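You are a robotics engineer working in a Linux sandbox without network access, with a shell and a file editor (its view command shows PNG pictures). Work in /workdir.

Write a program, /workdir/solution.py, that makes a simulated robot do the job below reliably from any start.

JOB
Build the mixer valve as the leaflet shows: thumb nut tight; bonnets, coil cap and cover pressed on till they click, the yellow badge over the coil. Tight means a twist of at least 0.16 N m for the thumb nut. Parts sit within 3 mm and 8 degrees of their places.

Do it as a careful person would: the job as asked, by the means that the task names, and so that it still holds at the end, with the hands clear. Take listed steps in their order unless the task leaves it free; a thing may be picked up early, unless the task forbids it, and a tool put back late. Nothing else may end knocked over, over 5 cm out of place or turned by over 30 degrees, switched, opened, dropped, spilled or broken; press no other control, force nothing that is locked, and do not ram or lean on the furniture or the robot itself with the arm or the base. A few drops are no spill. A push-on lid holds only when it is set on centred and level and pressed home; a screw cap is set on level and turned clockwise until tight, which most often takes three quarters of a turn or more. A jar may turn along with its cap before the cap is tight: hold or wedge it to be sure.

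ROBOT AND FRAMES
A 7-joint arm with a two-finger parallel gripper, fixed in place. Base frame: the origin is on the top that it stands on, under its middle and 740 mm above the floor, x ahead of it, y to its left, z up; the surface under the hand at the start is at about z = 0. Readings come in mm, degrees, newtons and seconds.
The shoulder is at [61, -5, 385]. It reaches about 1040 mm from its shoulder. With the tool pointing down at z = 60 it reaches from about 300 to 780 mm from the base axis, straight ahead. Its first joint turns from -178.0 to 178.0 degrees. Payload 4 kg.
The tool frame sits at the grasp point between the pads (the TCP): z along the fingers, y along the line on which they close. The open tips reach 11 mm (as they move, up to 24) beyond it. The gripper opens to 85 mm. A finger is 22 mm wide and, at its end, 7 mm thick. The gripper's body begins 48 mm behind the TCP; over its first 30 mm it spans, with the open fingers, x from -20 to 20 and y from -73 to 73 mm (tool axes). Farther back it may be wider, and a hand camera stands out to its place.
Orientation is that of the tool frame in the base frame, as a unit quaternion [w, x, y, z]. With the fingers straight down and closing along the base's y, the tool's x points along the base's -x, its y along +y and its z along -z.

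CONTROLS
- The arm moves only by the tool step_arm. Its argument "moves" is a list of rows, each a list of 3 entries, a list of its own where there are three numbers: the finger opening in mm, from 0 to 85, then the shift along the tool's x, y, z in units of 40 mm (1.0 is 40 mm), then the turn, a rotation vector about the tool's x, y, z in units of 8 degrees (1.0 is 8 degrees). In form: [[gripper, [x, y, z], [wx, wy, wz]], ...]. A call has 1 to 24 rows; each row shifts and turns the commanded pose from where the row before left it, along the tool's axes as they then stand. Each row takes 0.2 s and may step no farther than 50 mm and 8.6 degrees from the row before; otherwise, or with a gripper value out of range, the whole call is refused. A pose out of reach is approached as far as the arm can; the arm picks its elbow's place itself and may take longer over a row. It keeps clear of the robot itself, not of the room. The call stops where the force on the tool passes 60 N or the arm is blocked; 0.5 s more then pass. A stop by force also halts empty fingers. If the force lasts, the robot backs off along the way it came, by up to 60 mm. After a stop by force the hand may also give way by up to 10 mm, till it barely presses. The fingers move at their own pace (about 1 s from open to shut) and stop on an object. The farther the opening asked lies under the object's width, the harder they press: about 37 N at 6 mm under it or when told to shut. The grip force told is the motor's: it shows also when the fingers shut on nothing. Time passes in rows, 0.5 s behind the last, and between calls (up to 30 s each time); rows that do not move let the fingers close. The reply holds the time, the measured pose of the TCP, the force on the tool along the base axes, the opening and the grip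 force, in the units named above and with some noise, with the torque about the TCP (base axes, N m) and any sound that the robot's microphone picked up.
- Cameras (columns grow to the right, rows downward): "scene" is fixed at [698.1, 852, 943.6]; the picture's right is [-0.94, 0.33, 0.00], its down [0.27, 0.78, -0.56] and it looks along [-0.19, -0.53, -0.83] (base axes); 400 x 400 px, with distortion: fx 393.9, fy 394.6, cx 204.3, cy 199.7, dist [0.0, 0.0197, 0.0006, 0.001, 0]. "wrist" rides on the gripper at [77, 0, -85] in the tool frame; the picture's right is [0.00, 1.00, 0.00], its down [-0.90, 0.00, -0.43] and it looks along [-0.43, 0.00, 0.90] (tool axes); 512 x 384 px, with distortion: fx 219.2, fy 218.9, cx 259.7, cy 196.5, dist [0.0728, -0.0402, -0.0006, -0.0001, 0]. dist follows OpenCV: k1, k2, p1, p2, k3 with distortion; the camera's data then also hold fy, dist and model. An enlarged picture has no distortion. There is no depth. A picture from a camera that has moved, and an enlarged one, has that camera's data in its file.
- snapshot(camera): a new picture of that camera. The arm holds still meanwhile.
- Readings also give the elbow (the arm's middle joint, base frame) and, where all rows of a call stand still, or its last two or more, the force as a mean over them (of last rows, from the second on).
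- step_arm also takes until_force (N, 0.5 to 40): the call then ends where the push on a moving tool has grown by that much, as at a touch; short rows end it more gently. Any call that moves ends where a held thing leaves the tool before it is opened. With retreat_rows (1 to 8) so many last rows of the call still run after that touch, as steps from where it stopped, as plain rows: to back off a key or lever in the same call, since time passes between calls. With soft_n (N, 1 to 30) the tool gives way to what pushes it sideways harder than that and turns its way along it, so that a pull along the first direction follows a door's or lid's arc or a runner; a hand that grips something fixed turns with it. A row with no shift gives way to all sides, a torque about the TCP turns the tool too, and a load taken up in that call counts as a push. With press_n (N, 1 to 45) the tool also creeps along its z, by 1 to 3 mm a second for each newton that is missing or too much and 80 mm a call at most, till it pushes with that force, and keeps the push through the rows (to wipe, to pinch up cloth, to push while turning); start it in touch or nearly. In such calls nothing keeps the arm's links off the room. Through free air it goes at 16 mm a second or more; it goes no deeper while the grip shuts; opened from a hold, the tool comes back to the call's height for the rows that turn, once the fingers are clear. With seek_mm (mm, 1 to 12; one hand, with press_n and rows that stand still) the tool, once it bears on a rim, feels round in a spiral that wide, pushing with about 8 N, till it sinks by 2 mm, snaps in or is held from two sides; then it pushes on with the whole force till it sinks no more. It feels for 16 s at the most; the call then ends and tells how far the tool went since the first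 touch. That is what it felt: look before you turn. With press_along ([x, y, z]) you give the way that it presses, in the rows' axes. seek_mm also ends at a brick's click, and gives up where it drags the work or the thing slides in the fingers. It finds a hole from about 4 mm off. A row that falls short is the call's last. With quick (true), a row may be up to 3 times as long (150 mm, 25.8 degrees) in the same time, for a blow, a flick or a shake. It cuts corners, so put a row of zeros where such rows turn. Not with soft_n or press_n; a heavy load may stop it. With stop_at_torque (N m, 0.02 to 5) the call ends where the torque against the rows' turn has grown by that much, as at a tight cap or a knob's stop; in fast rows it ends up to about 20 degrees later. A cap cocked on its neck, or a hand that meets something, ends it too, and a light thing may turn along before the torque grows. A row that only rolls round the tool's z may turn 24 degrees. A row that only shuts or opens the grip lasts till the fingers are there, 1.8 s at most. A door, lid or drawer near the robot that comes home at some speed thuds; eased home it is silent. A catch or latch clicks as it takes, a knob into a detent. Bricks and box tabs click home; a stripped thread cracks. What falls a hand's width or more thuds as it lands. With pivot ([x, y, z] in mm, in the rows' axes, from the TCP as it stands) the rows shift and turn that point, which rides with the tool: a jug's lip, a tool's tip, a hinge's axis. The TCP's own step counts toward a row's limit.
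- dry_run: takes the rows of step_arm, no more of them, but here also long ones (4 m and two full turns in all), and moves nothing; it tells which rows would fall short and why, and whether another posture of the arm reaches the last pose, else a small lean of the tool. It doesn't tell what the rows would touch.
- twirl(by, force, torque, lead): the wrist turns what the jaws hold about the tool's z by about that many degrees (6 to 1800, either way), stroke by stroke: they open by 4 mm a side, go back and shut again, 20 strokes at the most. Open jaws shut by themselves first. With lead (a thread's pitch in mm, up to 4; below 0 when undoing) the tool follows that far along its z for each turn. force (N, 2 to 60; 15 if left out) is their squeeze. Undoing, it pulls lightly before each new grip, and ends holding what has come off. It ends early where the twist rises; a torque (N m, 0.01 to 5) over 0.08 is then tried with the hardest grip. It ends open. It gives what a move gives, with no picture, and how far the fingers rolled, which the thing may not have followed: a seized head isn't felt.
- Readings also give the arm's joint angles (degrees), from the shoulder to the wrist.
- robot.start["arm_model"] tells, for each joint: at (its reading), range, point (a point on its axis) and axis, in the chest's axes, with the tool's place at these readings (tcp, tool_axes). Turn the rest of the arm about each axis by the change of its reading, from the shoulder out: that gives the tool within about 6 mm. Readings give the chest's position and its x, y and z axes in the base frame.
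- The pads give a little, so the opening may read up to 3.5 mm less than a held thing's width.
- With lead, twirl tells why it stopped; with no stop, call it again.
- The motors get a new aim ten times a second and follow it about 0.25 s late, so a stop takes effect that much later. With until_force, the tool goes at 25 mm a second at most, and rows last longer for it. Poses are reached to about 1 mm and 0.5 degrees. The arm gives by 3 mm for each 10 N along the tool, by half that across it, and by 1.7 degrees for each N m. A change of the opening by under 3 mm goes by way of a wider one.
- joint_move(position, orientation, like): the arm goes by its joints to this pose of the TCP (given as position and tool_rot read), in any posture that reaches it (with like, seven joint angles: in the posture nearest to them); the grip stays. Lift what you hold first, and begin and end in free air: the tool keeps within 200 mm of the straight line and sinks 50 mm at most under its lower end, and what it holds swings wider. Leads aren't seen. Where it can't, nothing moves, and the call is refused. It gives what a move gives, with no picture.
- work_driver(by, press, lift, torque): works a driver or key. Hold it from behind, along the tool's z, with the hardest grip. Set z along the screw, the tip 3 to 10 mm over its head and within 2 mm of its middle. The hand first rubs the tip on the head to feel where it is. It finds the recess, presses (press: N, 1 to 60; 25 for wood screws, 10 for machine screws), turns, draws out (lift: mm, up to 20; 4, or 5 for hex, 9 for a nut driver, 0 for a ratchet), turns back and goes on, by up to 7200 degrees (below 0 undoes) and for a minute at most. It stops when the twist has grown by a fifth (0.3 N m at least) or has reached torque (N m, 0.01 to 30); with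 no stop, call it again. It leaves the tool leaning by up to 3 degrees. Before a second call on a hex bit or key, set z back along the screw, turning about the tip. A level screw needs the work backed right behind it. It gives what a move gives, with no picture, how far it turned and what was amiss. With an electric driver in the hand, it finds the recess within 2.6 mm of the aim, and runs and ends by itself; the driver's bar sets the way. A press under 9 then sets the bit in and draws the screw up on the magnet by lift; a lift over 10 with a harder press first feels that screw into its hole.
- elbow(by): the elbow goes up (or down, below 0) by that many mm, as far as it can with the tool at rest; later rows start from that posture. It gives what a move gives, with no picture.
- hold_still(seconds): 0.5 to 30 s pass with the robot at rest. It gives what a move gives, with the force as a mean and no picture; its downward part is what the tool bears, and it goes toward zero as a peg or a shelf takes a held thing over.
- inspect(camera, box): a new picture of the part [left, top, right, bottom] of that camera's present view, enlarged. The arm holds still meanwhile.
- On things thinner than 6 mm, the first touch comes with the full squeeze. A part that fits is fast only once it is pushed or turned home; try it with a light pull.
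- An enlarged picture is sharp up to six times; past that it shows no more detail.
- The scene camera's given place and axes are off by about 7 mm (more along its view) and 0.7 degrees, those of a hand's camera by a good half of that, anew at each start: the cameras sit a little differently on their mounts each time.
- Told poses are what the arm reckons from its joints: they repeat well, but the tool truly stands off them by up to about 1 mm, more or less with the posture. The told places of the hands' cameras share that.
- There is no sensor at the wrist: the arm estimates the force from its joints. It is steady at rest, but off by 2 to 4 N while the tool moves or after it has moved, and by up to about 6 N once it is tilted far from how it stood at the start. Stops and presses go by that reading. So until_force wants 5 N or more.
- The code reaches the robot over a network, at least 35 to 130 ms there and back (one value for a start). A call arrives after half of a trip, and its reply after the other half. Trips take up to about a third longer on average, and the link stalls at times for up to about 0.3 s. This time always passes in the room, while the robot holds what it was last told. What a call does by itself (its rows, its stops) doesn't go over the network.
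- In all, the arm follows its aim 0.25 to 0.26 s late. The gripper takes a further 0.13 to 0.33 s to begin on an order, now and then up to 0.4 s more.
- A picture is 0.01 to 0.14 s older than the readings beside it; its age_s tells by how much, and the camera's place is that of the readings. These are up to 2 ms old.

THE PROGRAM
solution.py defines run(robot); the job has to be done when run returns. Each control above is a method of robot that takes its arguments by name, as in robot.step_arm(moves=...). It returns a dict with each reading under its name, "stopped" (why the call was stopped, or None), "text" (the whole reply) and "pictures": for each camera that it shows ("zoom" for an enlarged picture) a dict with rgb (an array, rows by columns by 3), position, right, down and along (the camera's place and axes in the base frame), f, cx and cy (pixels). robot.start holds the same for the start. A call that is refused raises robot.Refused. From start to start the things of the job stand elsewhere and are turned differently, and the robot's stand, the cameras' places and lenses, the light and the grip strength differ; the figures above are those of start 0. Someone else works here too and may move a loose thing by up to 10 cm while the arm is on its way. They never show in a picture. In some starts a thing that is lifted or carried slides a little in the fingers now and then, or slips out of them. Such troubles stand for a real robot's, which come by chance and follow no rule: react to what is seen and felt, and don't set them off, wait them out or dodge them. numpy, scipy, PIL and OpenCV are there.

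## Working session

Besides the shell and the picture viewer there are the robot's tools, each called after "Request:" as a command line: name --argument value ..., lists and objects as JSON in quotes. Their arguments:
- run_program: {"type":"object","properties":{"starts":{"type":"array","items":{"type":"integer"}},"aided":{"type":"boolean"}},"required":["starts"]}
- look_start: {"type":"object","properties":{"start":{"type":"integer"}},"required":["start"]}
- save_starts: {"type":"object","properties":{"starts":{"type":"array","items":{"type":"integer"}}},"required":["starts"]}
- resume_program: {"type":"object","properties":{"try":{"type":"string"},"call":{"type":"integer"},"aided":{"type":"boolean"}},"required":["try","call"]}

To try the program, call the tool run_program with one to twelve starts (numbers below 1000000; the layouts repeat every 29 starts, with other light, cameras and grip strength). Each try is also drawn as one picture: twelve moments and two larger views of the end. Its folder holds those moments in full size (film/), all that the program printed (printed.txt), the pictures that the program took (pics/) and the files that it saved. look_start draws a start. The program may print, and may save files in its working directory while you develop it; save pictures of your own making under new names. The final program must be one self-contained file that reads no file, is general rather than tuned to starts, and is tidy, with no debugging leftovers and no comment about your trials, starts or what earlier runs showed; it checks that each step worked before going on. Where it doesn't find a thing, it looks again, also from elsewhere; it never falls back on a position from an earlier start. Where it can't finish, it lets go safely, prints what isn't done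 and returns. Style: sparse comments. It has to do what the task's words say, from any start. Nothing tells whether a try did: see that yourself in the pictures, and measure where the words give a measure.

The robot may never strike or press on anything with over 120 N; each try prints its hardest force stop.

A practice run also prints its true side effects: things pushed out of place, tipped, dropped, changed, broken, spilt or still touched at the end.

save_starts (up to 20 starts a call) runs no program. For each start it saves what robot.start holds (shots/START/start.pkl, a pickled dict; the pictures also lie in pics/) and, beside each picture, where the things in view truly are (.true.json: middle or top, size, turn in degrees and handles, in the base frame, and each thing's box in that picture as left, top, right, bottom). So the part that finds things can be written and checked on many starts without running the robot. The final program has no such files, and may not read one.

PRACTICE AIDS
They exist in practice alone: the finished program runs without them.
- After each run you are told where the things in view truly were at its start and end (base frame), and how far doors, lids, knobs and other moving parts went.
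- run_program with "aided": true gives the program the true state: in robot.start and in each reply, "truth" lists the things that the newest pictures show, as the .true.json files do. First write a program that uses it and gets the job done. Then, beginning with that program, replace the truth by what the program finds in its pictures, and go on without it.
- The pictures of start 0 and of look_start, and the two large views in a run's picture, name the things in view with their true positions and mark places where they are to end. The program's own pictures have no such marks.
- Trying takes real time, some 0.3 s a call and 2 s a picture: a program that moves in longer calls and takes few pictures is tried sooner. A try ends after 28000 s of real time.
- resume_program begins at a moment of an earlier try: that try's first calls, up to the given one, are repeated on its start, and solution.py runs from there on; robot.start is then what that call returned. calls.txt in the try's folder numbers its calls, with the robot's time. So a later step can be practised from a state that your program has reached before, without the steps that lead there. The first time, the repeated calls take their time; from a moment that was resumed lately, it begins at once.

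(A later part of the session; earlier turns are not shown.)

```bash
cd /workdir && cat mk && wc -l src/*.py && cat src/a_core.py src/c_hand.py
```

```text
#!/bin/bash
cd /workdir; cat src/a_core.py src/b_see.py src/c_hand.py src/d_job.py "$@" > solution.py && python -c "import ast;ast.parse(open('solution.py').read())"
  361 src/a_core.py
  392 src/b_see.py
  107 src/c_hand.py
  546 src/d_job.py
 1406 total
"""Builds the mixer valve. Lengths are in mm, angles in degrees, places in the base frame."""
from contextlib import suppress
from dataclasses import dataclass
from itertools import islice, product

import cv2
import numpy as np
from scipy import ndimage
from scipy.optimize import least_squares
from scipy.spatial.transform import Rotation

UP = np.array([0.0, 0.0, 1.0])
FLAT = np.array([1.0, 1.0, 0.0])
SHOULDER = np.array([60.0, 0.0, 385.0])
WRIST_TO_TCP = 309.4
CAMERA = np.array([77.0, 0.0, -85.0])
CAMERA_AXES = np.array([[0, 1, 0], [-0.9021, 0, -0.4315], [-0.4315, 0, 0.9021]]).T

# The valve body, along its axis from the blue seat, and its heights.
BLUE, RED, POST, TUBE, MIDDLE = 0.0, -54.0, -27.0, 45.0, -1.8
DECK, SEAT_TOP, TUBE_TOP, POST_TOP = 75.3, 93.4, 102.7, 135.0


class Trouble(Exception):
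    """Something went wrong that another try may mend."""


class OutOfReach(Trouble):
    """The arm fell short of a pose."""


class Stuck(Exception):
    """The job cannot be finished."""


def unit(angle):
    return np.array([np.cos(np.radians(angle)), np.sin(np.radians(angle)), 0.0])


def heading(v):
    return np.degrees(np.arctan2(v[1], v[0]))


def wrap(angle, period=360):
    return (angle + period / 2) % period - period / 2


def apart(a, b):
    return np.hypot(a[0] - b[0], a[1] - b[1])


def turn(vector):
    return Rotation.from_rotvec(vector, degrees=True).as_matrix()


def turn_between(a, b):
    return Rotation.from_matrix(a.T @ b).as_rotvec(degrees=True)


def down(yaw, lean=0.0):
    """Tool axes: the camera on the side of yaw, the fingers leaning that way by lean."""
    return np.array([unit(yaw), unit(yaw - 90), -UP]).T @ turn([0, lean, 0])


def stance(yaw, tilt):
    """A part's axes: upright at tilt 0, its top pointing to yaw at 90, upside down at 180."""
    return turn([0, 0, yaw]) @ turn([0, tilt, 0])


def tip(opening):
    """How far the fingertips reach beyond the TCP."""
    return np.sqrt(57.15 ** 2 - (opening / 2 - 5) ** 2) - 32.1


def stretch(p, axes):
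    """From the shoulder to the wrist."""
    return p - WRIST_TO_TCP * axes[:, 2] - SHOULDER


class Arm:
    """Moves the tool to poses and keeps track of the commanded one (aim, aim_axes)."""

    def __init__(self, robot):
        self.robot = robot
        self.opening = 85.0
        self.heard = ""
        self.read(robot.start)
        self.adopt()

    def read(self, reply):
        w, x, y, z = reply["tool_rot"]
        self.reply = reply
        self.p = np.array(reply["position"], float)
        self.axes = Rotation.from_quat([x, y, z, w]).as_matrix()
        self.width = reply["width"]
        return self.listen(reply)

    def listen(self, reply):
        self.heard += " ".join(line for line in reply["text"].splitlines() if line.startswith("heard"))
        return reply

    def adopt(self, share=1.0):
        if share == 1.0:
            self.aim, self.aim_axes = self.p.copy(), self.axes.copy()
        else:
            self.aim = self.aim + share * (self.p - self.aim)
            self.aim_axes = self.aim_axes @ turn(share * turn_between(self.aim_axes, self.axes))

    def still(self, count):
        return [[float(self.opening), [0, 0, 0], [0, 0, 0]]] * count

    def rows(self, poses, step, swing=8):
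        rows, p, axes = [], self.aim, self.aim_axes
        for to, to_axes in poses:
            spin = turn_between(axes, to_axes)
            count = int(max(1, np.ceil(np.linalg.norm(to - p) / step), np.ceil(np.linalg.norm(spin) / swing)))
            rows += [[float(self.opening), ((to - p) @ axes @ turn(spin * k / count) / count / 40).tolist(),
                      (spin / count / 8).tolist()] for k in range(count)]
            p, axes = to, to_axes
        return rows

    def can_follow(self, poses):
        return "fall short" not in self.robot.dry_run(moves=self.rows(poses, 1000, 180))["text"]

    def send(self, rows, **options):
        for k in range(0, len(rows), 24):
            reply = self.read(self.robot.step_arm(moves=rows[k:k + 24], **options))
            if reply["stopped"]:
                return reply["stopped"]
            if "out of reach" in reply["text"]:
                self.adopt()
                raise OutOfReach("the arm does not reach that far")
        return None

    def follow(self, poses, step=40):
        """Straight moves through free air."""
        stopped = self.send(self.rows(poses, step) + self.still(1))
        if stopped:
            self.adopt()
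            raise Trouble(stopped)
        self.aim, self.aim_axes = poses[-1]
        self.adopt(0.5)
        if abs((self.reply["elbow"] - SHOULDER) @ unit(heading(stretch(self.p, self.axes)) + 90)) > 170:
            self.read(self.robot.elbow(by=200))

    def move(self, p, axes=None, step=40):
        self.follow([(p, self.aim_axes if axes is None else axes)], step)

    def rise(self, by, step=20):
        with suppress(OutOfReach):
            self.move(self.aim + by * UP, step=step)

    def feel(self, p, force=6, step=2.5):
        """A straight move that ends at a touch; tells whether it touched."""
        start = self.aim
        stopped = self.send(self.rows([(p, self.aim_axes)], step), until_force=force)
        if not stopped:
            self.aim = p
        elif "row's line" in stopped:
            way = (p - start) / np.linalg.norm(p - start)
            self.aim = start + way * ((self.p - start) @ way)
        else:
            self.adopt()
            raise Trouble(stopped)
        return bool(stopped)

    def press(self, force, rows=2, **options):
        self.send(self.still(rows), press_n=force, press_along=(-self.aim_axes[2]).tolist(), **options)
        self.adopt()

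    def grip(self, opening):
        self.opening = min(opening, 85.0)
        self.send(self.still(2))

    def twirl(self, by):
        reply = self.read(self.robot.twirl(by=by, force=15, torque=0.24, lead=np.sign(by).item()))
        self.opening = float(max(self.width, 38))
        self.adopt()
        return reply["stopped"] or ""

    def twisted(self):
        _, shoulder, upper_arm, _, forearm, _, _ = self.reply["joint angles"]
        return shoulder < 0 or max(abs(upper_arm), abs(forearm)) > 75

    def straighten(self):
        """Takes the plain posture: elbow up, wrist untwisted."""
        outward = float(heading(self.p))
        x, y, z, w = Rotation.from_matrix(down(outward)).as_quat().tolist()
        with suppress(self.robot.Refused):
            self.read(self.robot.joint_move(position=self.p.tolist(), orientation=[w, x, y, z],
                                            like=[outward, 25, 0, 90, 0, 65, 0]))
        self.adopt()

    def unwind(self):
        for _ in range(2):
            roll = self.reply["joint angles"][6]
            if abs(roll) > 70:
                self.move(self.aim, self.aim_axes @ turn([0, 0, 0.8 * roll]))


class View:
    """An enlarged picture of the hand camera; mount is that camera's own shift and turn."""

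    def __init__(self, picture, mount):
        self.rgb = picture["rgb"]
        self.soft = cv2.GaussianBlur(self.rgb.astype(np.float32), (0, 0), 1.2)
        u, _, v = np.linalg.svd(np.array([picture["right"], picture["down"], picture["along"]]).T)
        self.told = np.array(picture["position"], float), u @ v
        self.f, self.centre = picture["f"], np.array([picture["cx"], picture["cy"]])
        self.remount(mount)

    def remount(self, mount):
        position, axes = self.told
        self.eye, self.axes = position + axes @ mount[:3], axes @ turn(mount[3:])

    def pixels(self, points):
        d = (points - self.eye) @ self.axes
        return d[..., :2] / np.maximum(d[..., 2:], 1) * self.f + self.centre

    def on_level(self, pixels, z):
        flat = (np.asarray(pixels, float) - self.centre) / self.f
        ray = np.concatenate([flat, np.ones_like(flat[..., :1])], -1) @ self.axes.T
        return self.eye + ray * (z - self.eye[2]) / ray[..., 2:]

    def inside(self, pixels, margin=3):
        return np.all((pixels > margin) & (pixels < np.array(self.rgb.shape[1::-1]) - 1 - margin), -1)

    def sample(self, pixels, image=None):
        grid = pixels.reshape(-1, pixels.shape[-2], 2).astype(np.float32)
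        out = cv2.remap(self.soft if image is None else image, grid[..., 0], grid[..., 1], cv2.INTER_LINEAR,
                        borderMode=cv2.BORDER_REPLICATE)
        return out.reshape(pixels.shape[:-1] + out.shape[2:])

    def colour(self, points):
        return np.median(self.sample(self.pixels(points)), 0)

    def edges(self, curves, reach):
        """The strongest edge within reach pixels across each point of the curves."""
        curves = [self.pixels(c) for c in curves]
        at = np.vstack(curves)
        normal = np.vstack([np.gradient(c, axis=0) for c in curves])[:, ::-1] * [1, -1]
        normal /= np.linalg.norm(normal, axis=1, keepdims=True) + 1e-9
        t = np.arange(-reach - 1, reach + 1.01, 0.5)
        profile = self.sample(at[:, None] + t[:, None] * normal[:, None])
        level = profile.mean((1, 2))[:, None]
        slope = np.linalg.norm(profile[:, 2:] - profile[:, :-2], axis=-1) / (0.05 * level + 2.5)
        t = t[1:-1]
        k = np.clip(np.argmax(slope * np.exp(-0.5 * (t / reach) ** 2), 1), 1, len(t) - 2)
        a, b, c = (slope[np.arange(len(k)), k + j] for j in (-1, 0, 1))
        offset = t[k] + 0.5 * np.clip(0.5 * (a - c) / np.minimum(a - 2 * b + c, -1e-6), -1, 1)
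        weight = np.clip(b - 0.3, 0, 1) * ((b >= a) & (b >= c) & self.inside(at))
        return at + offset[:, None] * normal, normal, weight


def ring(centre, radius, start=0, end=351, count=40):
    angle = np.radians(np.linspace(start, end, count))
    return centre + radius * np.stack([np.cos(angle), np.sin(angle), 0 * angle], -1)


def outline(foot, radius, height, eye):
    """The arcs that bound an upright cylinder as seen from eye."""
    facing = heading(eye - foot)
    half = np.degrees(np.arccos(min(1, radius / max(apart(eye, foot), 1e-6))))
    arcs = [ring(foot + height * UP, radius, facing + half, facing + 360 - half, 24)]
    return arcs + [ring(foot, radius, facing - 0.9 * half - 1, facing + 0.9 * half + 1, 20)]


def fit(view, model, guess, spread, reaches):
    """Fits model(values), a list of curves, to edges within reach; also tells the share that lies on one."""
    guess, spread = np.array(guess, float), np.array(spread, float)
    values = guess
    scale = view.f / ((np.vstack(model(guess)).mean(0) - view.eye) @ view.axes[:, 2])
    for reach in reaches:
        at, normal, weight = view.edges(model(values), max(reach * scale, 2))

        def misses(v):
            return ((view.pixels(np.vstack(model(v))) - at) * normal).sum(1) / scale

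        values = least_squares(lambda v: np.concatenate([misses(v) * weight, 0.3 * (v - guess) / spread]), values,
                               loss="soft_l1" if reach > 1.8 else "cauchy", f_scale=reach / 3.5, max_nfev=8).x
    return values, np.mean(weight * (abs(misses(values)) < max(0.45, 1.3 / scale)))


def tints(rgb):
    """Green against magenta and red against blue, whatever the brightness."""
    r, g, b = np.moveaxis(np.log(np.asarray(rgb, np.float32) + 6), -1, 0)
    return np.stack([g - (r + b) / 2, r - b], -1)


def is_red(rgb):
    return (rgb[..., 0] > 1.9 * rgb[..., 1] + 6) & (rgb[..., 0] > 1.9 * rgb[..., 2] + 6)


def is_blue(rgb):
    return (rgb[..., 2] > 1.6 * rgb[..., 0] + 6) & (rgb[..., 2] > 1.25 * rgb[..., 1] + 3)


def is_yellow(rgb):
    return (rgb[..., 1] > 1.5 * rgb[..., 2] + 4) & (rgb[..., 0] > rgb[..., 1]) & (rgb[..., 0] < 1.6 * rgb[..., 1])


def patches(view, mask, z, close=1.5):
    """The middle, length, breadth and heading of each patch of the mask, taken to lie at height z."""
    size = int(close * view.f / max(view.eye[2] - z, 1)) * 2 + 1
    mask = cv2.morphologyEx(mask.astype(np.uint8), cv2.MORPH_CLOSE,
                            cv2.getStructuringElement(cv2.MORPH_ELLIPSE, (size, size)))
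    out = []
    for contour in cv2.findContours(mask, cv2.RETR_EXTERNAL, cv2.CHAIN_APPROX_NONE)[0]:
        if len(contour) >= 6:
            (x, y), (a, b), angle = cv2.minAreaRect(view.on_level(contour[:, 0], z)[:, :2].astype(np.float32))
            out.append((np.array([x, y, z]), max(a, b), min(a, b), angle + 90 * (b > a)))
    return out


def seat_pairs(view):
    """Guesses of the body (x, y, heading) from a red and a blue patch the right way apart."""
    reds, blues = ([p for p, length, breadth, _ in patches(view, test(view.soft), SEAT_TOP - 8, 4)
                    if breadth > 20 and length < 48] for test in (is_red, is_blue))
    pairs = [(abs(apart(r, b) - abs(RED)), [b[0], b[1], heading(b - r)]) for r in reds for b in blues]
    return [body for miss, body in sorted(pairs) if miss < 8]


def body_in(view):
    """The body's place (x, y, heading, z) as this one view shows it, or None."""
    def model(values):
        blue, red, tube = (values[[0, 1, 3]] + u * unit(values[2]) for u in (BLUE, RED, TUBE))
        curves = [ring(tube + TUBE_TOP * UP, 7.1)]
        for seat in blue, red:
            curves += outline(seat + DECK * UP, 14.47, SEAT_TOP - DECK, view.eye) + [ring(seat + SEAT_TOP * UP, 9.93)]
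        return curves

    for near in seat_pairs(view):
        values, share = fit(view, model, [*near, 0], [30, 30, 20, 10], (4.5, 3, 2, 1.1, 0.7))
        if share > 0.5:
            return values
    return None


def calibrate(views, guess):
    """The body's place (x, y, heading, z) and the camera's mount, from views all round the body."""
    guess = np.concatenate([guess[:3], np.zeros(7)])
    spread = np.array([30, 30, 20, 0.7, 4, 4, 6, 0.4, 0.4, 0.4])

    def marks(values, view):
        return view.pixels(np.array([[*values[:2], values[3] + z] + u * unit(values[2])
                                     for u, z in ((RED, SEAT_TOP), (BLUE, SEAT_TOP), (TUBE, TUBE_TOP))]))

    def misses(values):
        out = [(values - guess) / spread]
        for view, at in seen:
            view.remount(values[4:])
            out.append((marks(values, view) - at).ravel() * (view.eye[2] - SEAT_TOP) / view.f / 0.25)
        return np.concatenate(out)

    seen = [(view, marks(single, view)) for view, single in zip(views, map(body_in, views)) if single is not None]
    if len(seen) < len(views) - 2:
        raise Trouble("the valve body does not show clearly")
    values = least_squares(misses, guess, loss="soft_l1").x
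    if np.median(abs(misses(values))) > 2:
        raise Trouble("the views of the valve body disagree")
    return values


def box(x, y, z, gap=7):
    """Points all over the faces of a box, given by its three spans."""
    grid = np.stack(np.meshgrid(*(np.linspace(a, b, int(np.ceil(abs(b - a) / gap)) + 1) for a, b in (x, y, z))), -1)
    points = grid.reshape(-1, 3)
    return points[np.any((points == points.min(0)) | (points == points.max(0)), 1)]


PALM = np.vstack([box((-20, 20), (-61, 61), (-48, -78), 10), box((45, 115), (-25, 25), (-72, -150), 13)]
                 + [ring(z * UP, radius, 0, 345, 24) for z, radius in (
                     (-78, 30), (-78, 40), (-100, 42), (-130, 45), (-170, 50), (-220, 55), (-280, 60), (-340, 60))])


def hand(opening):
    """Points on the hand, in tool axes."""
    finger = np.vstack([box((-11 - 0.05 * s, 11 + 0.05 * s), (opening / 2, opening / 2 + 7 + 0.45 * s),
                            (tip(opening) - s,) * 2) for s in (0, 6, 12, 20, 28, 38, 48, 58)]
                       + [box((-20, 20), (61 + opening / 7,) * 2, (-48, -88), 10)])
    return np.vstack([finger, finger * [1, -1, 1], PALM])


def room(points, p, axes, blocks):
    near = np.hypot(*(blocks[:, :2] - p[:2]).T) < blocks[:, 3] + 200 + 300 * np.hypot(*axes[:2, 2])
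    return block_distance(p + points @ axes.T, blocks[near]).min() if near.any() else 100.0


def attitude(p, axes):
    """The tool's yaw, counted from straight outward, and its lean."""
    yaw = heading(axes[:, 1]) + 90
    return wrap(yaw - heading(p - SHOULDER)), np.degrees(np.arctan2(axes[:, 2] @ unit(yaw), -axes[2, 2]))


def workable(p, axes):
    return (262 < np.linalg.norm(stretch(p, axes)) < 722 and abs(attitude(p, axes)[0]) < 130
            and p[2] + (PALM @ axes[2]).min() > 4)


def strain(p, axes):
    """How awkward the pose is for the arm."""
    return abs(attitude(p, axes)[0]) / 60 + max(380 - np.linalg.norm(stretch(p, axes)), 0) / 30


@dataclass
class Hold:
    """A part's middle and axes in the tool frame, and the tilt at which it is to be put down."""
    kind: Kind
    middle: np.ndarray
    axes: np.ndarray
    tilt: float = 0.0
    offset: float = 0.0
    skew: float = 0.0

    def tool_for(self, middle, yaw, tilt=0.0):
        axes = stance(yaw, tilt) @ self.axes.T
        return middle - axes @ self.middle, axes

    def tool_at(self, thing, yaw):
        """The pose for taking the part, which swings round by skew as the fingers shut."""
        swing = self.offset * (unit(yaw) - unit(yaw + self.skew))
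        return self.tool_for(thing.middle + swing, yaw + self.skew, thing.tilt)

    def points(self):
        kind, ends = self.kind, (-self.kind.height / 2, self.kind.height / 2)
        if kind.length:
            shape = box((-kind.length / 2, kind.length / 2), (-kind.radius, kind.radius), ends, 12)
        else:
            shape = np.vstack([ring(z * UP, kind.radius, 0, 330, 12) for z in ends])
        return self.middle + shape @ self.axes.T


def plain_holds(thing):
    """Holds of an upright part, each with its cost."""
    kind = thing.kind
    offsets = (0, -7, 7, -20, 20, -30, 30) if kind is KEEPER else (0, -20, 20, -40, 40, -55, 55) if kind.length else [0]
    skews = {KEEPER: (0, 20, -20), COVER: (0, 12, -12, 22, -22)}.get(kind, [0])
    for flip, offset, skew, lean in product((0, 180)[:1 + bool(kind.length)], offsets, skews,
                                            (0, 10, -10, 20, -20, 30, -30, 40, 50)):
        axes = down(flip, lean)
        knuckles = 50 * -axes[2, 2] - 19.5 * abs(axes[2, 0])
        depth = min(kind.depth, knuckles, thing.top[2] - 1 - 11 * abs(axes[2, 0]))
        if depth >= (-3 if kind is KEEPER else 0.5 * kind.depth):
            middle = np.array([-offset, 0, depth - kind.height / 2]) @ axes + tip(2 * kind.radius) * UP
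            yield abs(lean) / 10 + abs(offset) / 15 + abs(skew) / 6, Hold(kind, middle, axes.T, 0, offset, skew)


def turning_holds(thing):
    """Holds of a fallen part from which a swing of the hand turns it up by a quarter, or that only move it."""
    kind, reach = thing.kind, tip(2 * thing.kind.radius)
    middles = np.mgrid[-24:24:0.5, :1, reach - 24:reach + 12:0.5].reshape(3, -1).T
    corners = np.array([[-11, 0, reach], [11, 0, reach]])
    gripped = np.arange(7 if kind is NUT else 1, kind.height) - kind.height / 2
    for flip, lean, swing in [(0, -37, 90), (0, -28, 90), (180, 53, 90), (180, 62, 90),
                              *product((0, 180), (0, -25, 25, 45), (0,))]:
        axes, tilt = down(flip, lean).T @ stance(0, thing.tilt), thing.tilt - swing
        line = middles[:, None] + gripped[:, None] * axes[:, 2]
        overlap = np.clip(np.minimum(11 - abs(line[..., 0]), reach - line[..., 2]), 0, 6).sum(1)
        for angle, height in (thing.tilt, thing.middle[2]), (tilt, resting(kind, tilt)):
            overlap *= ((corners - middles[:, None]) @ axes @ stance(0, angle)[2]).min(1) + height > 1.2
        if overlap.max() > 12:
            middle = middles[np.argmax(overlap - 0.05 * np.linalg.norm(middles - (reach - 8) * UP, axis=1))]
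            yield 60 / overlap.max() + 14 * (swing == 0), Hold(kind, middle, axes, tilt)


def resting(kind, tilt):
    """The height of a part's middle on the bench."""
    return kind.radius if tilt == 90 else kind.height / 2
```

```bash
cd /workdir && cat src/d_job.py
```

```text
@dataclass(frozen=True)
class Step:
    """Where a part goes: along the body, with its foot meeting the rim at one height and seated at another."""
    kind: Kind
    u: float
    rim: float
    seated: float
    socket: bool = False
    clicks: bool = False


STEPS = [Step(SLEEVE, RED, SEAT_TOP, 74.7, socket=True), Step(SLEEVE, BLUE, SEAT_TOP, 74.7, socket=True),
         Step(PISTON, RED, 106.3, 74.7, socket=True), Step(PISTON, BLUE, 106.3, 74.7, socket=True),
         Step(SPRING, RED, 106.3, 96.5, socket=True), Step(SPRING, BLUE, 106.3, 96.5, socket=True),
         Step(RED_BONNET, RED, 116, 94.7, clicks=True), Step(BLUE_BONNET, BLUE, 116, 94.7, clicks=True),
         Step(KEEPER, POST, POST_TOP, 120.7), Step(NUT, POST, POST_TOP, 123.5),
         Step(PLUNGER, TUBE, TUBE_TOP, 74.7, socket=True), Step(COIL, TUBE, 113, 74.6),
         Step(CAP, TUBE, 113, 103.8, clicks=True), Step(COVER, MIDDLE, 139, 67.9, clicks=True)]
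CARRY_HEIGHT = 44
NUT_STARTED = 128.5


class Job:
    def __init__(self, robot):
        self.robot = robot
        self.arm = Arm(robot)
        self.lens = robot.start["pictures"]["wrist"]
        self.mount = np.zeros(6)
        self.todo, self.failed_grips, self.looked_empty = list(STEPS), [], []
        self.bench = self.hold = self.last_seen = None

    # Looking

    def picture(self, box):
        reply = self.arm.listen(self.robot.inspect(camera="wrist", box=[int(v) for v in box]))
        return View(reply["pictures"]["zoom"], self.mount)

    def look(self, point, span):
        """An enlarged picture that shows span mm to each side of the point."""
        arm, lens = self.arm, self.lens
        d = (point - arm.p - arm.axes @ CAMERA) @ arm.axes @ CAMERA_AXES - self.mount[:3]
        d[2] = max(d[2], 20)
        half = np.clip(span / d[2] * lens["f"], 32, 191) * np.array([4 / 3, 1])
        middle = np.clip(d[:2] / d[2] * lens["f"] + [lens["cx"], lens["cy"]], half, np.array([512, 384]) - half)
        return self.picture([*(middle - half), *(middle + half)])

    def camera_to(self, eye, yaw, lean):
        axes = down(yaw, lean)
        self.arm.move(eye - axes @ CAMERA, axes)

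    def find_body(self):
        arm = self.arm
        arm.move(arm.aim * FLAT + 380 * UP)
        arm.straighten()
        scene = self.robot.start["pictures"]["scene"]
        ahead = heading(scene["position"] - scene["along"] * scene["position"][2] / scene["along"][2] - SHOULDER)
        for radius, side in (520, 0), (420, 20), (420, -20), (380, 45), (380, -45):
            spot = SHOULDER * FLAT + radius * unit(ahead + side)
            self.camera_to(spot + 450 * UP, ahead + side, 20)
            for span in 170, 300:
                for x, y, _ in seat_pairs(self.look(spot + DECK * UP, span)):
                    body = body_in(self.look(np.array([x, y, SEAT_TOP]), 75))
                    if body is not None:
                        return body
        raise Stuck("the valve body is not to be seen")

    def measure_body(self, rough):
        middle, yaw = np.array([*rough[:2], 0]) - 5 * unit(rough[2]), rough[2]
        views = []
        for ahead, left, z, spin, lean in (
                (0, 0, 440, 0, 0), (30, 0, 300, 80, 0), (30, 0, 300, 0, 30), (10, -60, 300, 0, 0), (10, 100, 300, 0, 0),
                (30, 0, 290, -80, 0), (90, 0, 270, 0, 0), (0, 0, 290, 0, 0)):
            self.camera_to(middle + ahead * unit(yaw) + left * unit(yaw + 90) + z * UP, yaw + spin, lean)
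            views.append(self.look(middle + 88 * UP, 72))
        values = calibrate(views, rough)
        self.mount = values[4:]
        tint = tints(views[0].colour(np.vstack([ring(middle + k * 75 * unit(yaw + 90), 25) for k in (-1, 1)])))
        self.bench = Bench(np.array([values[0], values[1], values[3]]), values[2], tint)

    def overlook(self, spot):
        """Brings the camera high over the spot, as nearly as the arm reaches."""
        yaw, far = heading(spot - SHOULDER), np.clip(apart(spot, SHOULDER), 290, 860)
        axes = down(yaw, np.interp(far, [260, 400, 720, 860], [0, 20, 20, 40]))
        self.arm.opening = 85
        self.travel(SHOULDER * FLAT + far * unit(yaw) + 440 * UP - axes @ CAMERA, axes)

    def look_down(self, point, yaw, lean, span):
        """A picture from straight above the point."""
        points, blocks = hand(self.arm.opening), self.bench.blocks()
        for height, slant in product((190, 230, 280), (min(lean, 25), min(lean, 25) - 15, 30, 45)):
            height += 50 * (span > 80)
            axes = down(yaw, max(slant, np.degrees(np.arctan(span / height)) - 15))
            p = point + height * UP - axes @ CAMERA
            if workable(p, axes) and room(points, p, axes, blocks) > 15 and self.try_travel(p, axes):
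                return self.look(point, span)
        self.overlook(point)
        return self.look(point, span)

    def survey(self, aside):
        bench, views = self.bench, []
        for u in -245, -50, 145, 335:
            row = bench.on_body(u) + aside * unit(bench.yaw + 90)
            self.overlook(row - 50 * unit(bench.yaw))
            views += [self.look(row + side * unit(bench.yaw + 90), 130) for side in (-120, 120)]
        for view in views:
            bench.note_bare(view)
        if not bench.leaflet:
            bench.find_leaflet()
        for view in views:
            bench.note_things(view)
        return views

    def spare(self, kind):
        """How many more parts of the kind are on record than are needed."""
        return (sum(thing.kind.name == kind.name for thing in self.bench.things)
                - sum(step.kind is kind for step in self.todo))

    def identify(self, kind, near, view, least):
        """The part as the view from above shows it near the spot, or None."""
        for thing in self.bench.note_things(view):
            if thing.kind is kind and apart(thing.top, near) < 10:
                exact = refined(thing, view)
                thing.top, thing.yaw = exact.top, exact.yaw
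                return thing
        shapes = {COVER: TIPPED, KEEPER: []}.get(kind, [kind])
        found = filter(None, (fallen(shape, view, near, self.bench, least) for shape in shapes))
        thing = max(found, key=lambda thing: thing.score, default=None)
        if thing:
            self.bench.things.append(thing)
        return thing

    def search(self, kind):
        """Looks for a part that is not accounted for, first where it was last seen, then ever wider."""
        bench, tried = self.bench, []
        near = bench.origin if self.last_seen is None else self.last_seen * FLAT
        for aside in None, 0, 110, -110, 260, None:
            if self.spare(kind) >= 0:
                return
            if aside is None:
                self.overlook(near - 50 * unit(heading(near - SHOULDER)))
                views = [self.look(near, 135)]
                bench.note_bare(views[0])
                bench.note_things(views[0])
            else:
                views = self.survey(aside * (-1 if aside > 200 and bench.leaflet_side() > 0 else 1))
            spots = [thing.top for thing in bench.things
                     if thing.kind.radius == kind.radius and self.spare(thing.kind) > 0]
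            spots += sorted((p for view in views for p in bench.strays(view, kind)), key=lambda p: apart(p, near))
            last_resort = aside is None and bool(tried)
            tried = [] if last_resort else tried
            limit = len(tried) + 6
            for spot in spots:
                if self.spare(kind) < 0 and len(tried) < limit and all(apart(spot, other) > 15 for other in tried):
                    tried.append(spot)
                    view = self.look_down(spot, heading(spot - SHOULDER), 0, 50 + kind.length / 2)
                    self.identify(kind, spot, view, 0.36 if last_resort else 0.5)
        if self.spare(kind) < 0:
            raise Stuck(f"no {kind.name} is to be seen")

    def sits(self, step):
        """Whether the part shows in its place."""
        bench, kind = self.bench, step.kind
        thing = Thing(kind, bench.on_body(step.u, step.seated + kind.height), bench.yaw)
        return any(shows_fitted(thing, self.look_down(thing.top, bench.yaw + spin, lean, 30 + kind.length / 2.4))
                   for spin, lean in ((0, 0), (50, 20)))

    # Moving

    def route(self, p, axes):
        """A way to the pose, clear of everything; a held part stays low over the bench for as long as it can."""
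        arm, blocks = self.arm, self.bench.blocks()
        if self.hold:
            points = np.vstack([hand(arm.width), self.hold.points()])
        else:
            points = hand(max(arm.opening, arm.width))
        start, end = np.array(attitude(arm.aim, arm.aim_axes)), np.array(attitude(p, axes))
        count = int(np.clip(np.ceil(max(apart(arm.aim, p) / 25, abs(end - start).max() / 12)), 2, 15))
        line = []
        for share in np.linspace(0, 1, count + 1):
            at, (yaw, lean) = (arm.aim + share * (p - arm.aim)) * FLAT, start + share * (end - start)
            line.append((at, down(yaw + heading(at - SHOULDER), lean)))

        def lowest(at, turned, floor, margin):
            z = max(CARRY_HEIGHT - (points @ turned[2]).min(), floor)
            while room(points, at + z * UP, turned, blocks) < margin:
                z += 10
            return z

        slope = np.linspace(arm.aim[2], p[2], count + 1)
        floors = [0 * slope] if self.hold else [np.full_like(slope, slope.max()), slope, 0 * slope]
        for (margin, rise), floor in product(((16, 0), (16, 60), (6, 0)), floors):
            z = np.array([lowest(*pose, least, margin) + rise for pose, least in zip(line, floor)])
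            z = ndimage.maximum_filter1d(np.minimum(np.maximum.accumulate(z), np.maximum.accumulate(z[::-1])[::-1]), 3)
            poses = [(at + height * UP, turned) for (at, turned), height in zip(line, z)]
            poses = [poses[0], *poses, poses[-1], (p, axes)]
            if arm.can_follow(poses):
                return poses
        return None

    def try_travel(self, p, axes):
        poses = self.route(p, axes)
        if poses:
            self.arm.follow(poses, 25 if self.hold else 40)
        return bool(poses)

    def regroup(self):
        """Goes up high and takes the plain posture."""
        arm = self.arm
        outward = heading(arm.aim - SHOULDER)
        if not self.try_travel(SHOULDER * FLAT + 420 * unit(outward) + 370 * UP, down(outward)):
            arm.rise(370 - arm.aim[2], 40)
        arm.straighten()

    def travel(self, p, axes):
        if not self.try_travel(p, axes):
            self.regroup()
            if not self.try_travel(p, axes):
                raise Trouble("there is no free way for the hand")

    # Taking parts

    def placing(self, hold, step):
        """The tool's pose with the part's foot at height 0 over its place, if it can be put on from this hold."""
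        bench, kind = self.bench, hold.kind
        steepness = -hold.axes[2, 2]
        if (kind is not step.kind or hold.tilt or hold.skew or abs(hold.offset) > (25 if kind is COVER else 8)
                or steepness < (0.999 if kind is NUT else 0.85 if kind is KEEPER else 0.62)):
            return None
        for spin in (0, 180) if kind is KEEPER else (0,):
            p, axes = hold.tool_for(bench.on_body(step.u, kind.height / 2), bench.yaw + spin)
            if workable(p + step.seated * UP, axes) and workable(p + (step.rim + 20) * UP, axes):
                return p, axes
        return None

    def grasps(self, thing, step):
        """The ways to take the thing, the best first: cost, hold, the thing's heading in it, and the opening."""
        kind = thing.kind
        blocks, own = self.bench.blocks(thing), np.array([block_of(thing)])
        if kind.length or thing.tilt == 90:
            yaws = [thing.yaw] if kind.length or kind.under else [thing.yaw, thing.yaw + 180]
        elif thing.tilt and kind in BONNETS:
            yaws = thing.yaw + np.array([0, 180, -25, 25, 155, 205])
        else:
            yaws = heading(thing.top - SHOULDER) + np.arange(-180, 180, 15)
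        wide = 85 if step.kind is COVER else 2 * kind.radius + 16
        hands, ways = {opening: hand(opening) for opening in (wide, wide - 7) if opening > 2 * kind.radius}, []
        for cost, hold in (turning_holds if thing.tilt else plain_holds)(thing):
            cost += 14 * (not thing.tilt and self.placing(hold, step) is None)
            for yaw in yaws:
                p, axes = hold.tool_at(thing, yaw)
                for opening, points in hands.items() if workable(p, axes) and workable(p + 45 * UP, axes) else ():
                    margin = min(room(points, p, axes, blocks), room(PALM, p, axes, own) + 6)
                    crowding = max(14 - margin, 0) ** 2 / 15 + 30 * (margin < 1.5)
                    narrowness = (wide - opening) / 7 * (1 + abs(hold.skew))
                    doubt = sum(6 * (np.linalg.norm(turn_between(axes, other)) < 8) + 8 * (apart(p, at) < 9)
                                for at, other in self.failed_grips)
                    ways.append((cost + strain(p, axes) + crowding + narrowness + doubt, hold, yaw, opening))
        return sorted(ways, key=lambda way: way[0])

    def locate(self, step):
        """Finds a part for the step and measures it from straight above."""
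        kind, bench = step.kind, self.bench
        if self.arm.twisted():
            self.regroup()
        self.search(kind)
        thing = max((thing for thing in bench.things if thing.kind.name == kind.name), key=lambda t: (t.tilt, t.score))
        self.last_seen, yaw, lean = thing.middle, heading(thing.top - SHOULDER), 0
        if thing.tilt:
            view = self.look_down(thing.middle, yaw, lean, 45)
        else:
            for _, hold, turned, self.arm.opening in self.grasps(thing, step)[:1]:
                p, axes = hold.tool_at(thing, turned)
                yaw, lean = heading(axes[:, 1]) + 90, attitude(p, axes)[1]
            view = self.look_down(thing.top, yaw, lean, 18 + max(kind.radius, kind.length / 2))
        bench.things.remove(thing)
        thing = self.identify(kind, thing.middle, view, min(0.5, 0.8 * thing.score))
        if thing is None:
            raise Trouble("it is not where it was")
        if kind is KEEPER:
            bench.note_rest(view)
        elif thing.kind is COVER_ON_SIDE:
            thing.yaw = self.heading_on_side(thing)
        return thing

    def heading_on_side(self, cover):
        """The heading that has the lying cover's badge on its right and its open side on its left."""
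        def yellowness(yaw):
            self.overlook(cover.top + 210 * unit(yaw - 90) - 70 * unit(heading(cover.top - SHOULDER)))
            view = self.look(cover.middle, 110)
            disc = ring(np.zeros(3), 13) @ stance(yaw + 90, 90).T + cover.middle + cover.kind.radius * unit(yaw - 90)
            return max(min(r, g) / (b + 6) for r, g, b in (view.colour(disc + u * unit(yaw)) for u in (-BADGE, BADGE)))

        return max(cover.yaw, cover.yaw + 180, key=yellowness)

    def pick(self, thing, step):
        kind, arm, bench = thing.kind, self.arm, self.bench
        for _, hold, yaw, arm.opening in self.grasps(thing, step)[:30]:
            p, axes = hold.tool_at(thing, yaw)
            poses = self.route(p + (kind.depth + 30) * UP, axes)
            if poses and arm.can_follow(poses + [(p, axes)]):
                break
            self.failed_grips.append((p, axes))
        else:
            self.regroup()
            raise Trouble("it is out of reach")
        arm.follow(poses)
        bench.things.remove(thing)
        if not thing.tilt and kind not in TIPPED and all(apart(thing.top, at) > 2.5 for at in self.looked_empty):
            if not shows(thing, self.look(thing.top, 18 + max(kind.radius, kind.length / 2)), 2.5):
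                self.looked_empty.append(thing.top)
                raise Trouble("it seems to have moved")
        arm.move(p + (kind.depth + 6) * UP, step=20)
        flat_on_bench = kind is KEEPER and thing.top[2] < 6
        if arm.feel(p - 5 * flat_on_bench * UP, 8, 5):
            arm.move(arm.aim + (tip(2 * kind.radius) - tip(arm.opening) + 0.3) * UP)
        arm.grip(0)
        if not -4 < arm.width - 2 * kind.radius < (8 if hold.skew else 2.5):
            self.failed_grips.append((p, axes))
            raise Trouble("the grip missed it")
        if not hold.skew:
            hold.middle = (thing.middle - arm.p) @ arm.axes * [1, 0, 1]
        self.hold = hold
        arm.rise(30, 15)
        self.check_grip()

    def holding(self):
        return self.hold is not None and self.arm.width > 2 * self.hold.kind.radius - 5

    def check_grip(self):
        if not self.holding():
            raise Trouble("it slipped out of the fingers")

    def foot(self):
        arm, hold = self.arm, self.hold
        return (arm.p + arm.axes @ hold.middle)[2] - hold.kind.height / 2 - self.bench.origin[2]

    def let_go(self):
        arm, kind = self.arm, self.hold.kind
        arm.grip(2 * kind.radius + (26 if kind is COVER else 14))
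        self.hold = None
        arm.rise(kind.depth + 30)

    def free_spots(self):
        """Where the held part can be put down, the handiest first."""
        arm, bench, hold = self.arm, self.bench, self.hold
        kind, blocks = hold.kind, bench.blocks()
        points = np.vstack([hand(min(2 * kind.radius + 20, 85)), hold.points()])
        here, ways = arm.p + arm.axes @ hold.middle, []
        spots = bench.cells[::7, ::7][bench.inland[::7, ::7] > 50] + resting(kind, hold.tilt) * UP
        for yaw, spot in product(range(0, 360, 30), spots):
            if 360 < apart(spot, SHOULDER) < (760 if kind.length > 100 else 660):
                p, axes = hold.tool_for(spot, yaw, hold.tilt)
                if workable(p, axes) and workable(p + 45 * UP, axes):
                    ways.append((apart(spot, here) / 60 + strain(p, axes), spot, yaw, p, axes))
        for _, spot, yaw, p, axes in sorted(ways, key=lambda way: way[0]):
            if bench.bears(p + hold.points() @ axes.T, 25) and room(points, p, axes, blocks) > 22:
                yield Thing.about(kind, spot, yaw, 1.5, hold.tilt), p, axes

    def roll_over(self):
        """Rolls the fallen cover to its left over its lower edge, till it settles a quarter turn on."""
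        arm, bench, hold = self.arm, self.bench, self.hold
        points, blocks = np.vstack([hand(85), hold.points()]), bench.blocks()
        for thing, p, axes in self.free_spots():
            left = unit(thing.yaw + 90)
            edge = thing.top * FLAT + hold.kind.radius * left
            rolls = [turn(-angle * unit(thing.yaw)) for angle in (0, 22, 44, 66)]
            poses = [(edge + roll @ (p - edge) + 10 * UP, roll @ axes) for roll in rolls]
            last, rolled = poses[-1]
            poses.append((last - 70 * rolled[:, 2], rolled))
            if (bench.bears(edge[None] + 80 * left, 25) and last[2] + (hand(85) @ rolled[2]).min() > 14
                    and all(workable(*pose) and strain(*pose) < 1.5 and room(points, *pose, blocks) > 20
                            for pose in poses)):
                way = self.route(p + 22 * UP, axes)
                if way and arm.can_follow(way + poses):
                    arm.follow(way + poses[:-1], 25)
                    arm.feel(last - 13 * UP)
                    arm.grip(85)
                    self.hold, self.last_seen = None, edge
                    arm.move(arm.aim - 70 * rolled[:, 2], step=8)
                    arm.rise(130)
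                    return
        raise Stuck("there is no room to turn the cover up")

    def set_down(self, step):
        if self.hold.kind in TIPPED:
            return self.roll_over()
        for tries in 12, 60:
            handy = (spot for spot in self.free_spots() if any(way[0] < 9 for way in self.grasps(spot[0], step)))
            for thing, p, axes in islice(handy, tries):
                if self.try_travel(p + 22 * UP, axes):
                    self.check_grip()
                    self.arm.feel(p - 6 * UP)
                    self.check_grip()
                    self.let_go()
                    self.bench.things.append(thing)
                    return
            self.regroup()
        raise Stuck(f"there is no room to put the {step.kind.name} down")

    # Fitting parts

    def sink(self, base, end):
        """Lowers the part's foot to that height, past light touches; tells whether it got there."""
        for _ in range(4):
            before = self.foot()
            touched = self.arm.feel(base + end * UP)
            self.check_grip()
            if not touched or self.foot() < end + 2.5:
                return True
            if self.foot() > before - 1:
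                break
        return False

    def put_on(self, step):
        kind, arm, hold = step.kind, self.arm, self.hold
        base, axes = self.placing(hold, step)
        self.travel(base + (step.rim + 18) * UP, axes)
        self.check_grip()
        arm.move(base + (step.rim + 8) * UP, step=20)
        end = NUT_STARTED if kind is NUT else step.seated + 0.5 if step.clicks else step.seated - 1
        if step.socket:
            end = max(end, step.rim + 1.5 + tip(2 * kind.radius) * -axes[2, 2] + 11 * abs(axes[2, 0]) - base[2])
        arm.heard = ""
        if kind is COVER:
            arm.feel(base + 85 * UP, 6, 5)
        if not self.sink(base, end) and "snap" not in arm.heard:
            arm.press(8, seek_mm=4)
            base = arm.aim * FLAT + base[2] * UP
            if "snap" not in arm.heard and self.foot() > end + 2.5 and not self.sink(base, end):
                raise Trouble("it does not go on")
        for force in 17, 24:
            if step.clicks and "snap" not in arm.heard:
                arm.press(force, 8)
        if kind is NUT:
            arm.twirl(360)
        self.let_go()
        arm.unwind()

    def push_top(self, step, force):
        """Pushes on the part with shut fingers; tells how far it stands proud of its place."""
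        arm, bench, kind = self.arm, self.bench, step.kind
        arm.grip(0)
        seated = bench.on_body(step.u, step.seated + kind.height + 5 * (kind in BONNETS) + tip(0))
        self.travel(seated + 20 * UP, down(bench.yaw))
        arm.feel(seated - 5 * UP)
        if force:
            arm.press(force, 8)
        proud = arm.p[2] - seated[2]
        arm.move(seated + 40 * UP, step=20)
        return proud

    def tighten(self, step):
        arm, bench = self.arm, self.bench
        on_knurl, axes = bench.on_body(step.u, 131 + tip(2 * NUT.radius)), down(bench.yaw)
        for _ in range(9):
            if apart(arm.p, on_knurl) > 4 or arm.p[2] > on_knurl[2] + 10:
                arm.opening = 40
                self.travel(on_knurl + 30 * UP, axes)
            arm.unwind()
            arm.move(on_knurl, down(heading(arm.aim_axes[:, 0])), step=10)
            if "torque asked for" in arm.twirl(720):
                arm.rise(30)
                arm.unwind()
                if self.push_top(step, 0) < 2.5:
                    return
                arm.opening = 40
                arm.move(on_knurl + 30 * UP, axes)
                arm.move(on_knurl, step=10)
                arm.twirl(-270)
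        raise Stuck("the thumb nut does not come tight")

    def free_hand(self, step):
        """After a mishap: a part that is still held goes back on the bench, and the hand comes up empty."""
        arm = self.arm
        if self.holding():
            arm.rise(max(step.rim + 15 - self.foot(), 0) * (self.foot() > 60), 10)
            self.set_down(step)
        else:
            if self.hold:
                self.last_seen, self.hold = arm.p, None
            arm.grip(max(arm.width, 2 * step.kind.radius) + 12)
            arm.rise(max(90 - arm.aim[2], 30))

    def fit(self, step):
        bench, mishap = self.bench, False
        self.arm.heard, self.failed_grips, self.looked_empty = "", [], []
        for _ in range(20):
            try:
                if mishap:
                    lost_on_body = self.hold and not self.holding() and apart(self.arm.p, bench.on_body(step.u)) < 60
                    self.free_hand(step)
                    mishap = False
                    if not lost_on_body:
                        continue
                else:
                    thing = self.locate(step)
                    self.pick(thing, step)
                    if thing.tilt or not self.placing(self.hold, step):
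                        self.set_down(step)
                        continue
                    self.put_on(step)
                    self.last_seen = bench.on_body(step.u)
                if self.sits(step):
                    break
            except (Trouble, self.robot.Refused) as trouble:
                print(f"{step.kind.name}: {trouble}")
                mishap = True
        else:
            raise Stuck(f"the {step.kind.name} could not be fitted")
        bench.body.append(block_of(Thing(step.kind, bench.on_body(step.u, step.seated + step.kind.height), bench.yaw)))
        if step.kind is NUT:
            self.tighten(step)
        elif step.clicks and "snap" not in self.arm.heard and self.push_top(step, 30) > 2:
            raise Stuck(f"the {step.kind.name} does not click home")

    def build(self):
        self.measure_body(self.find_body())
        for aside in 0, 110, -110:
            if any(self.spare(step.kind) < 0 for step in self.todo):
                self.survey(aside)
        while self.todo:
            self.fit(self.todo[0])
            del self.todo[0]

    def give_up(self):
        arm = self.arm
        with suppress(Trouble, Stuck, self.robot.Refused):
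            if self.holding():
                self.free_hand(self.todo[0])
        with suppress(Trouble, self.robot.Refused):
            if self.holding():
                arm.feel(arm.aim * FLAT, 6, 5)
            arm.grip(arm.width + 14)
            arm.rise(100)


def run(robot):
    job = Job(robot)
    try:
        job.build()
        print("The mixer valve is built.")
    except (Trouble, Stuck, robot.Refused) as trouble:
        job.give_up()
        print(f"Stopped: {trouble}. Not done: " + ", ".join(step.kind.name for step in job.todo))
```

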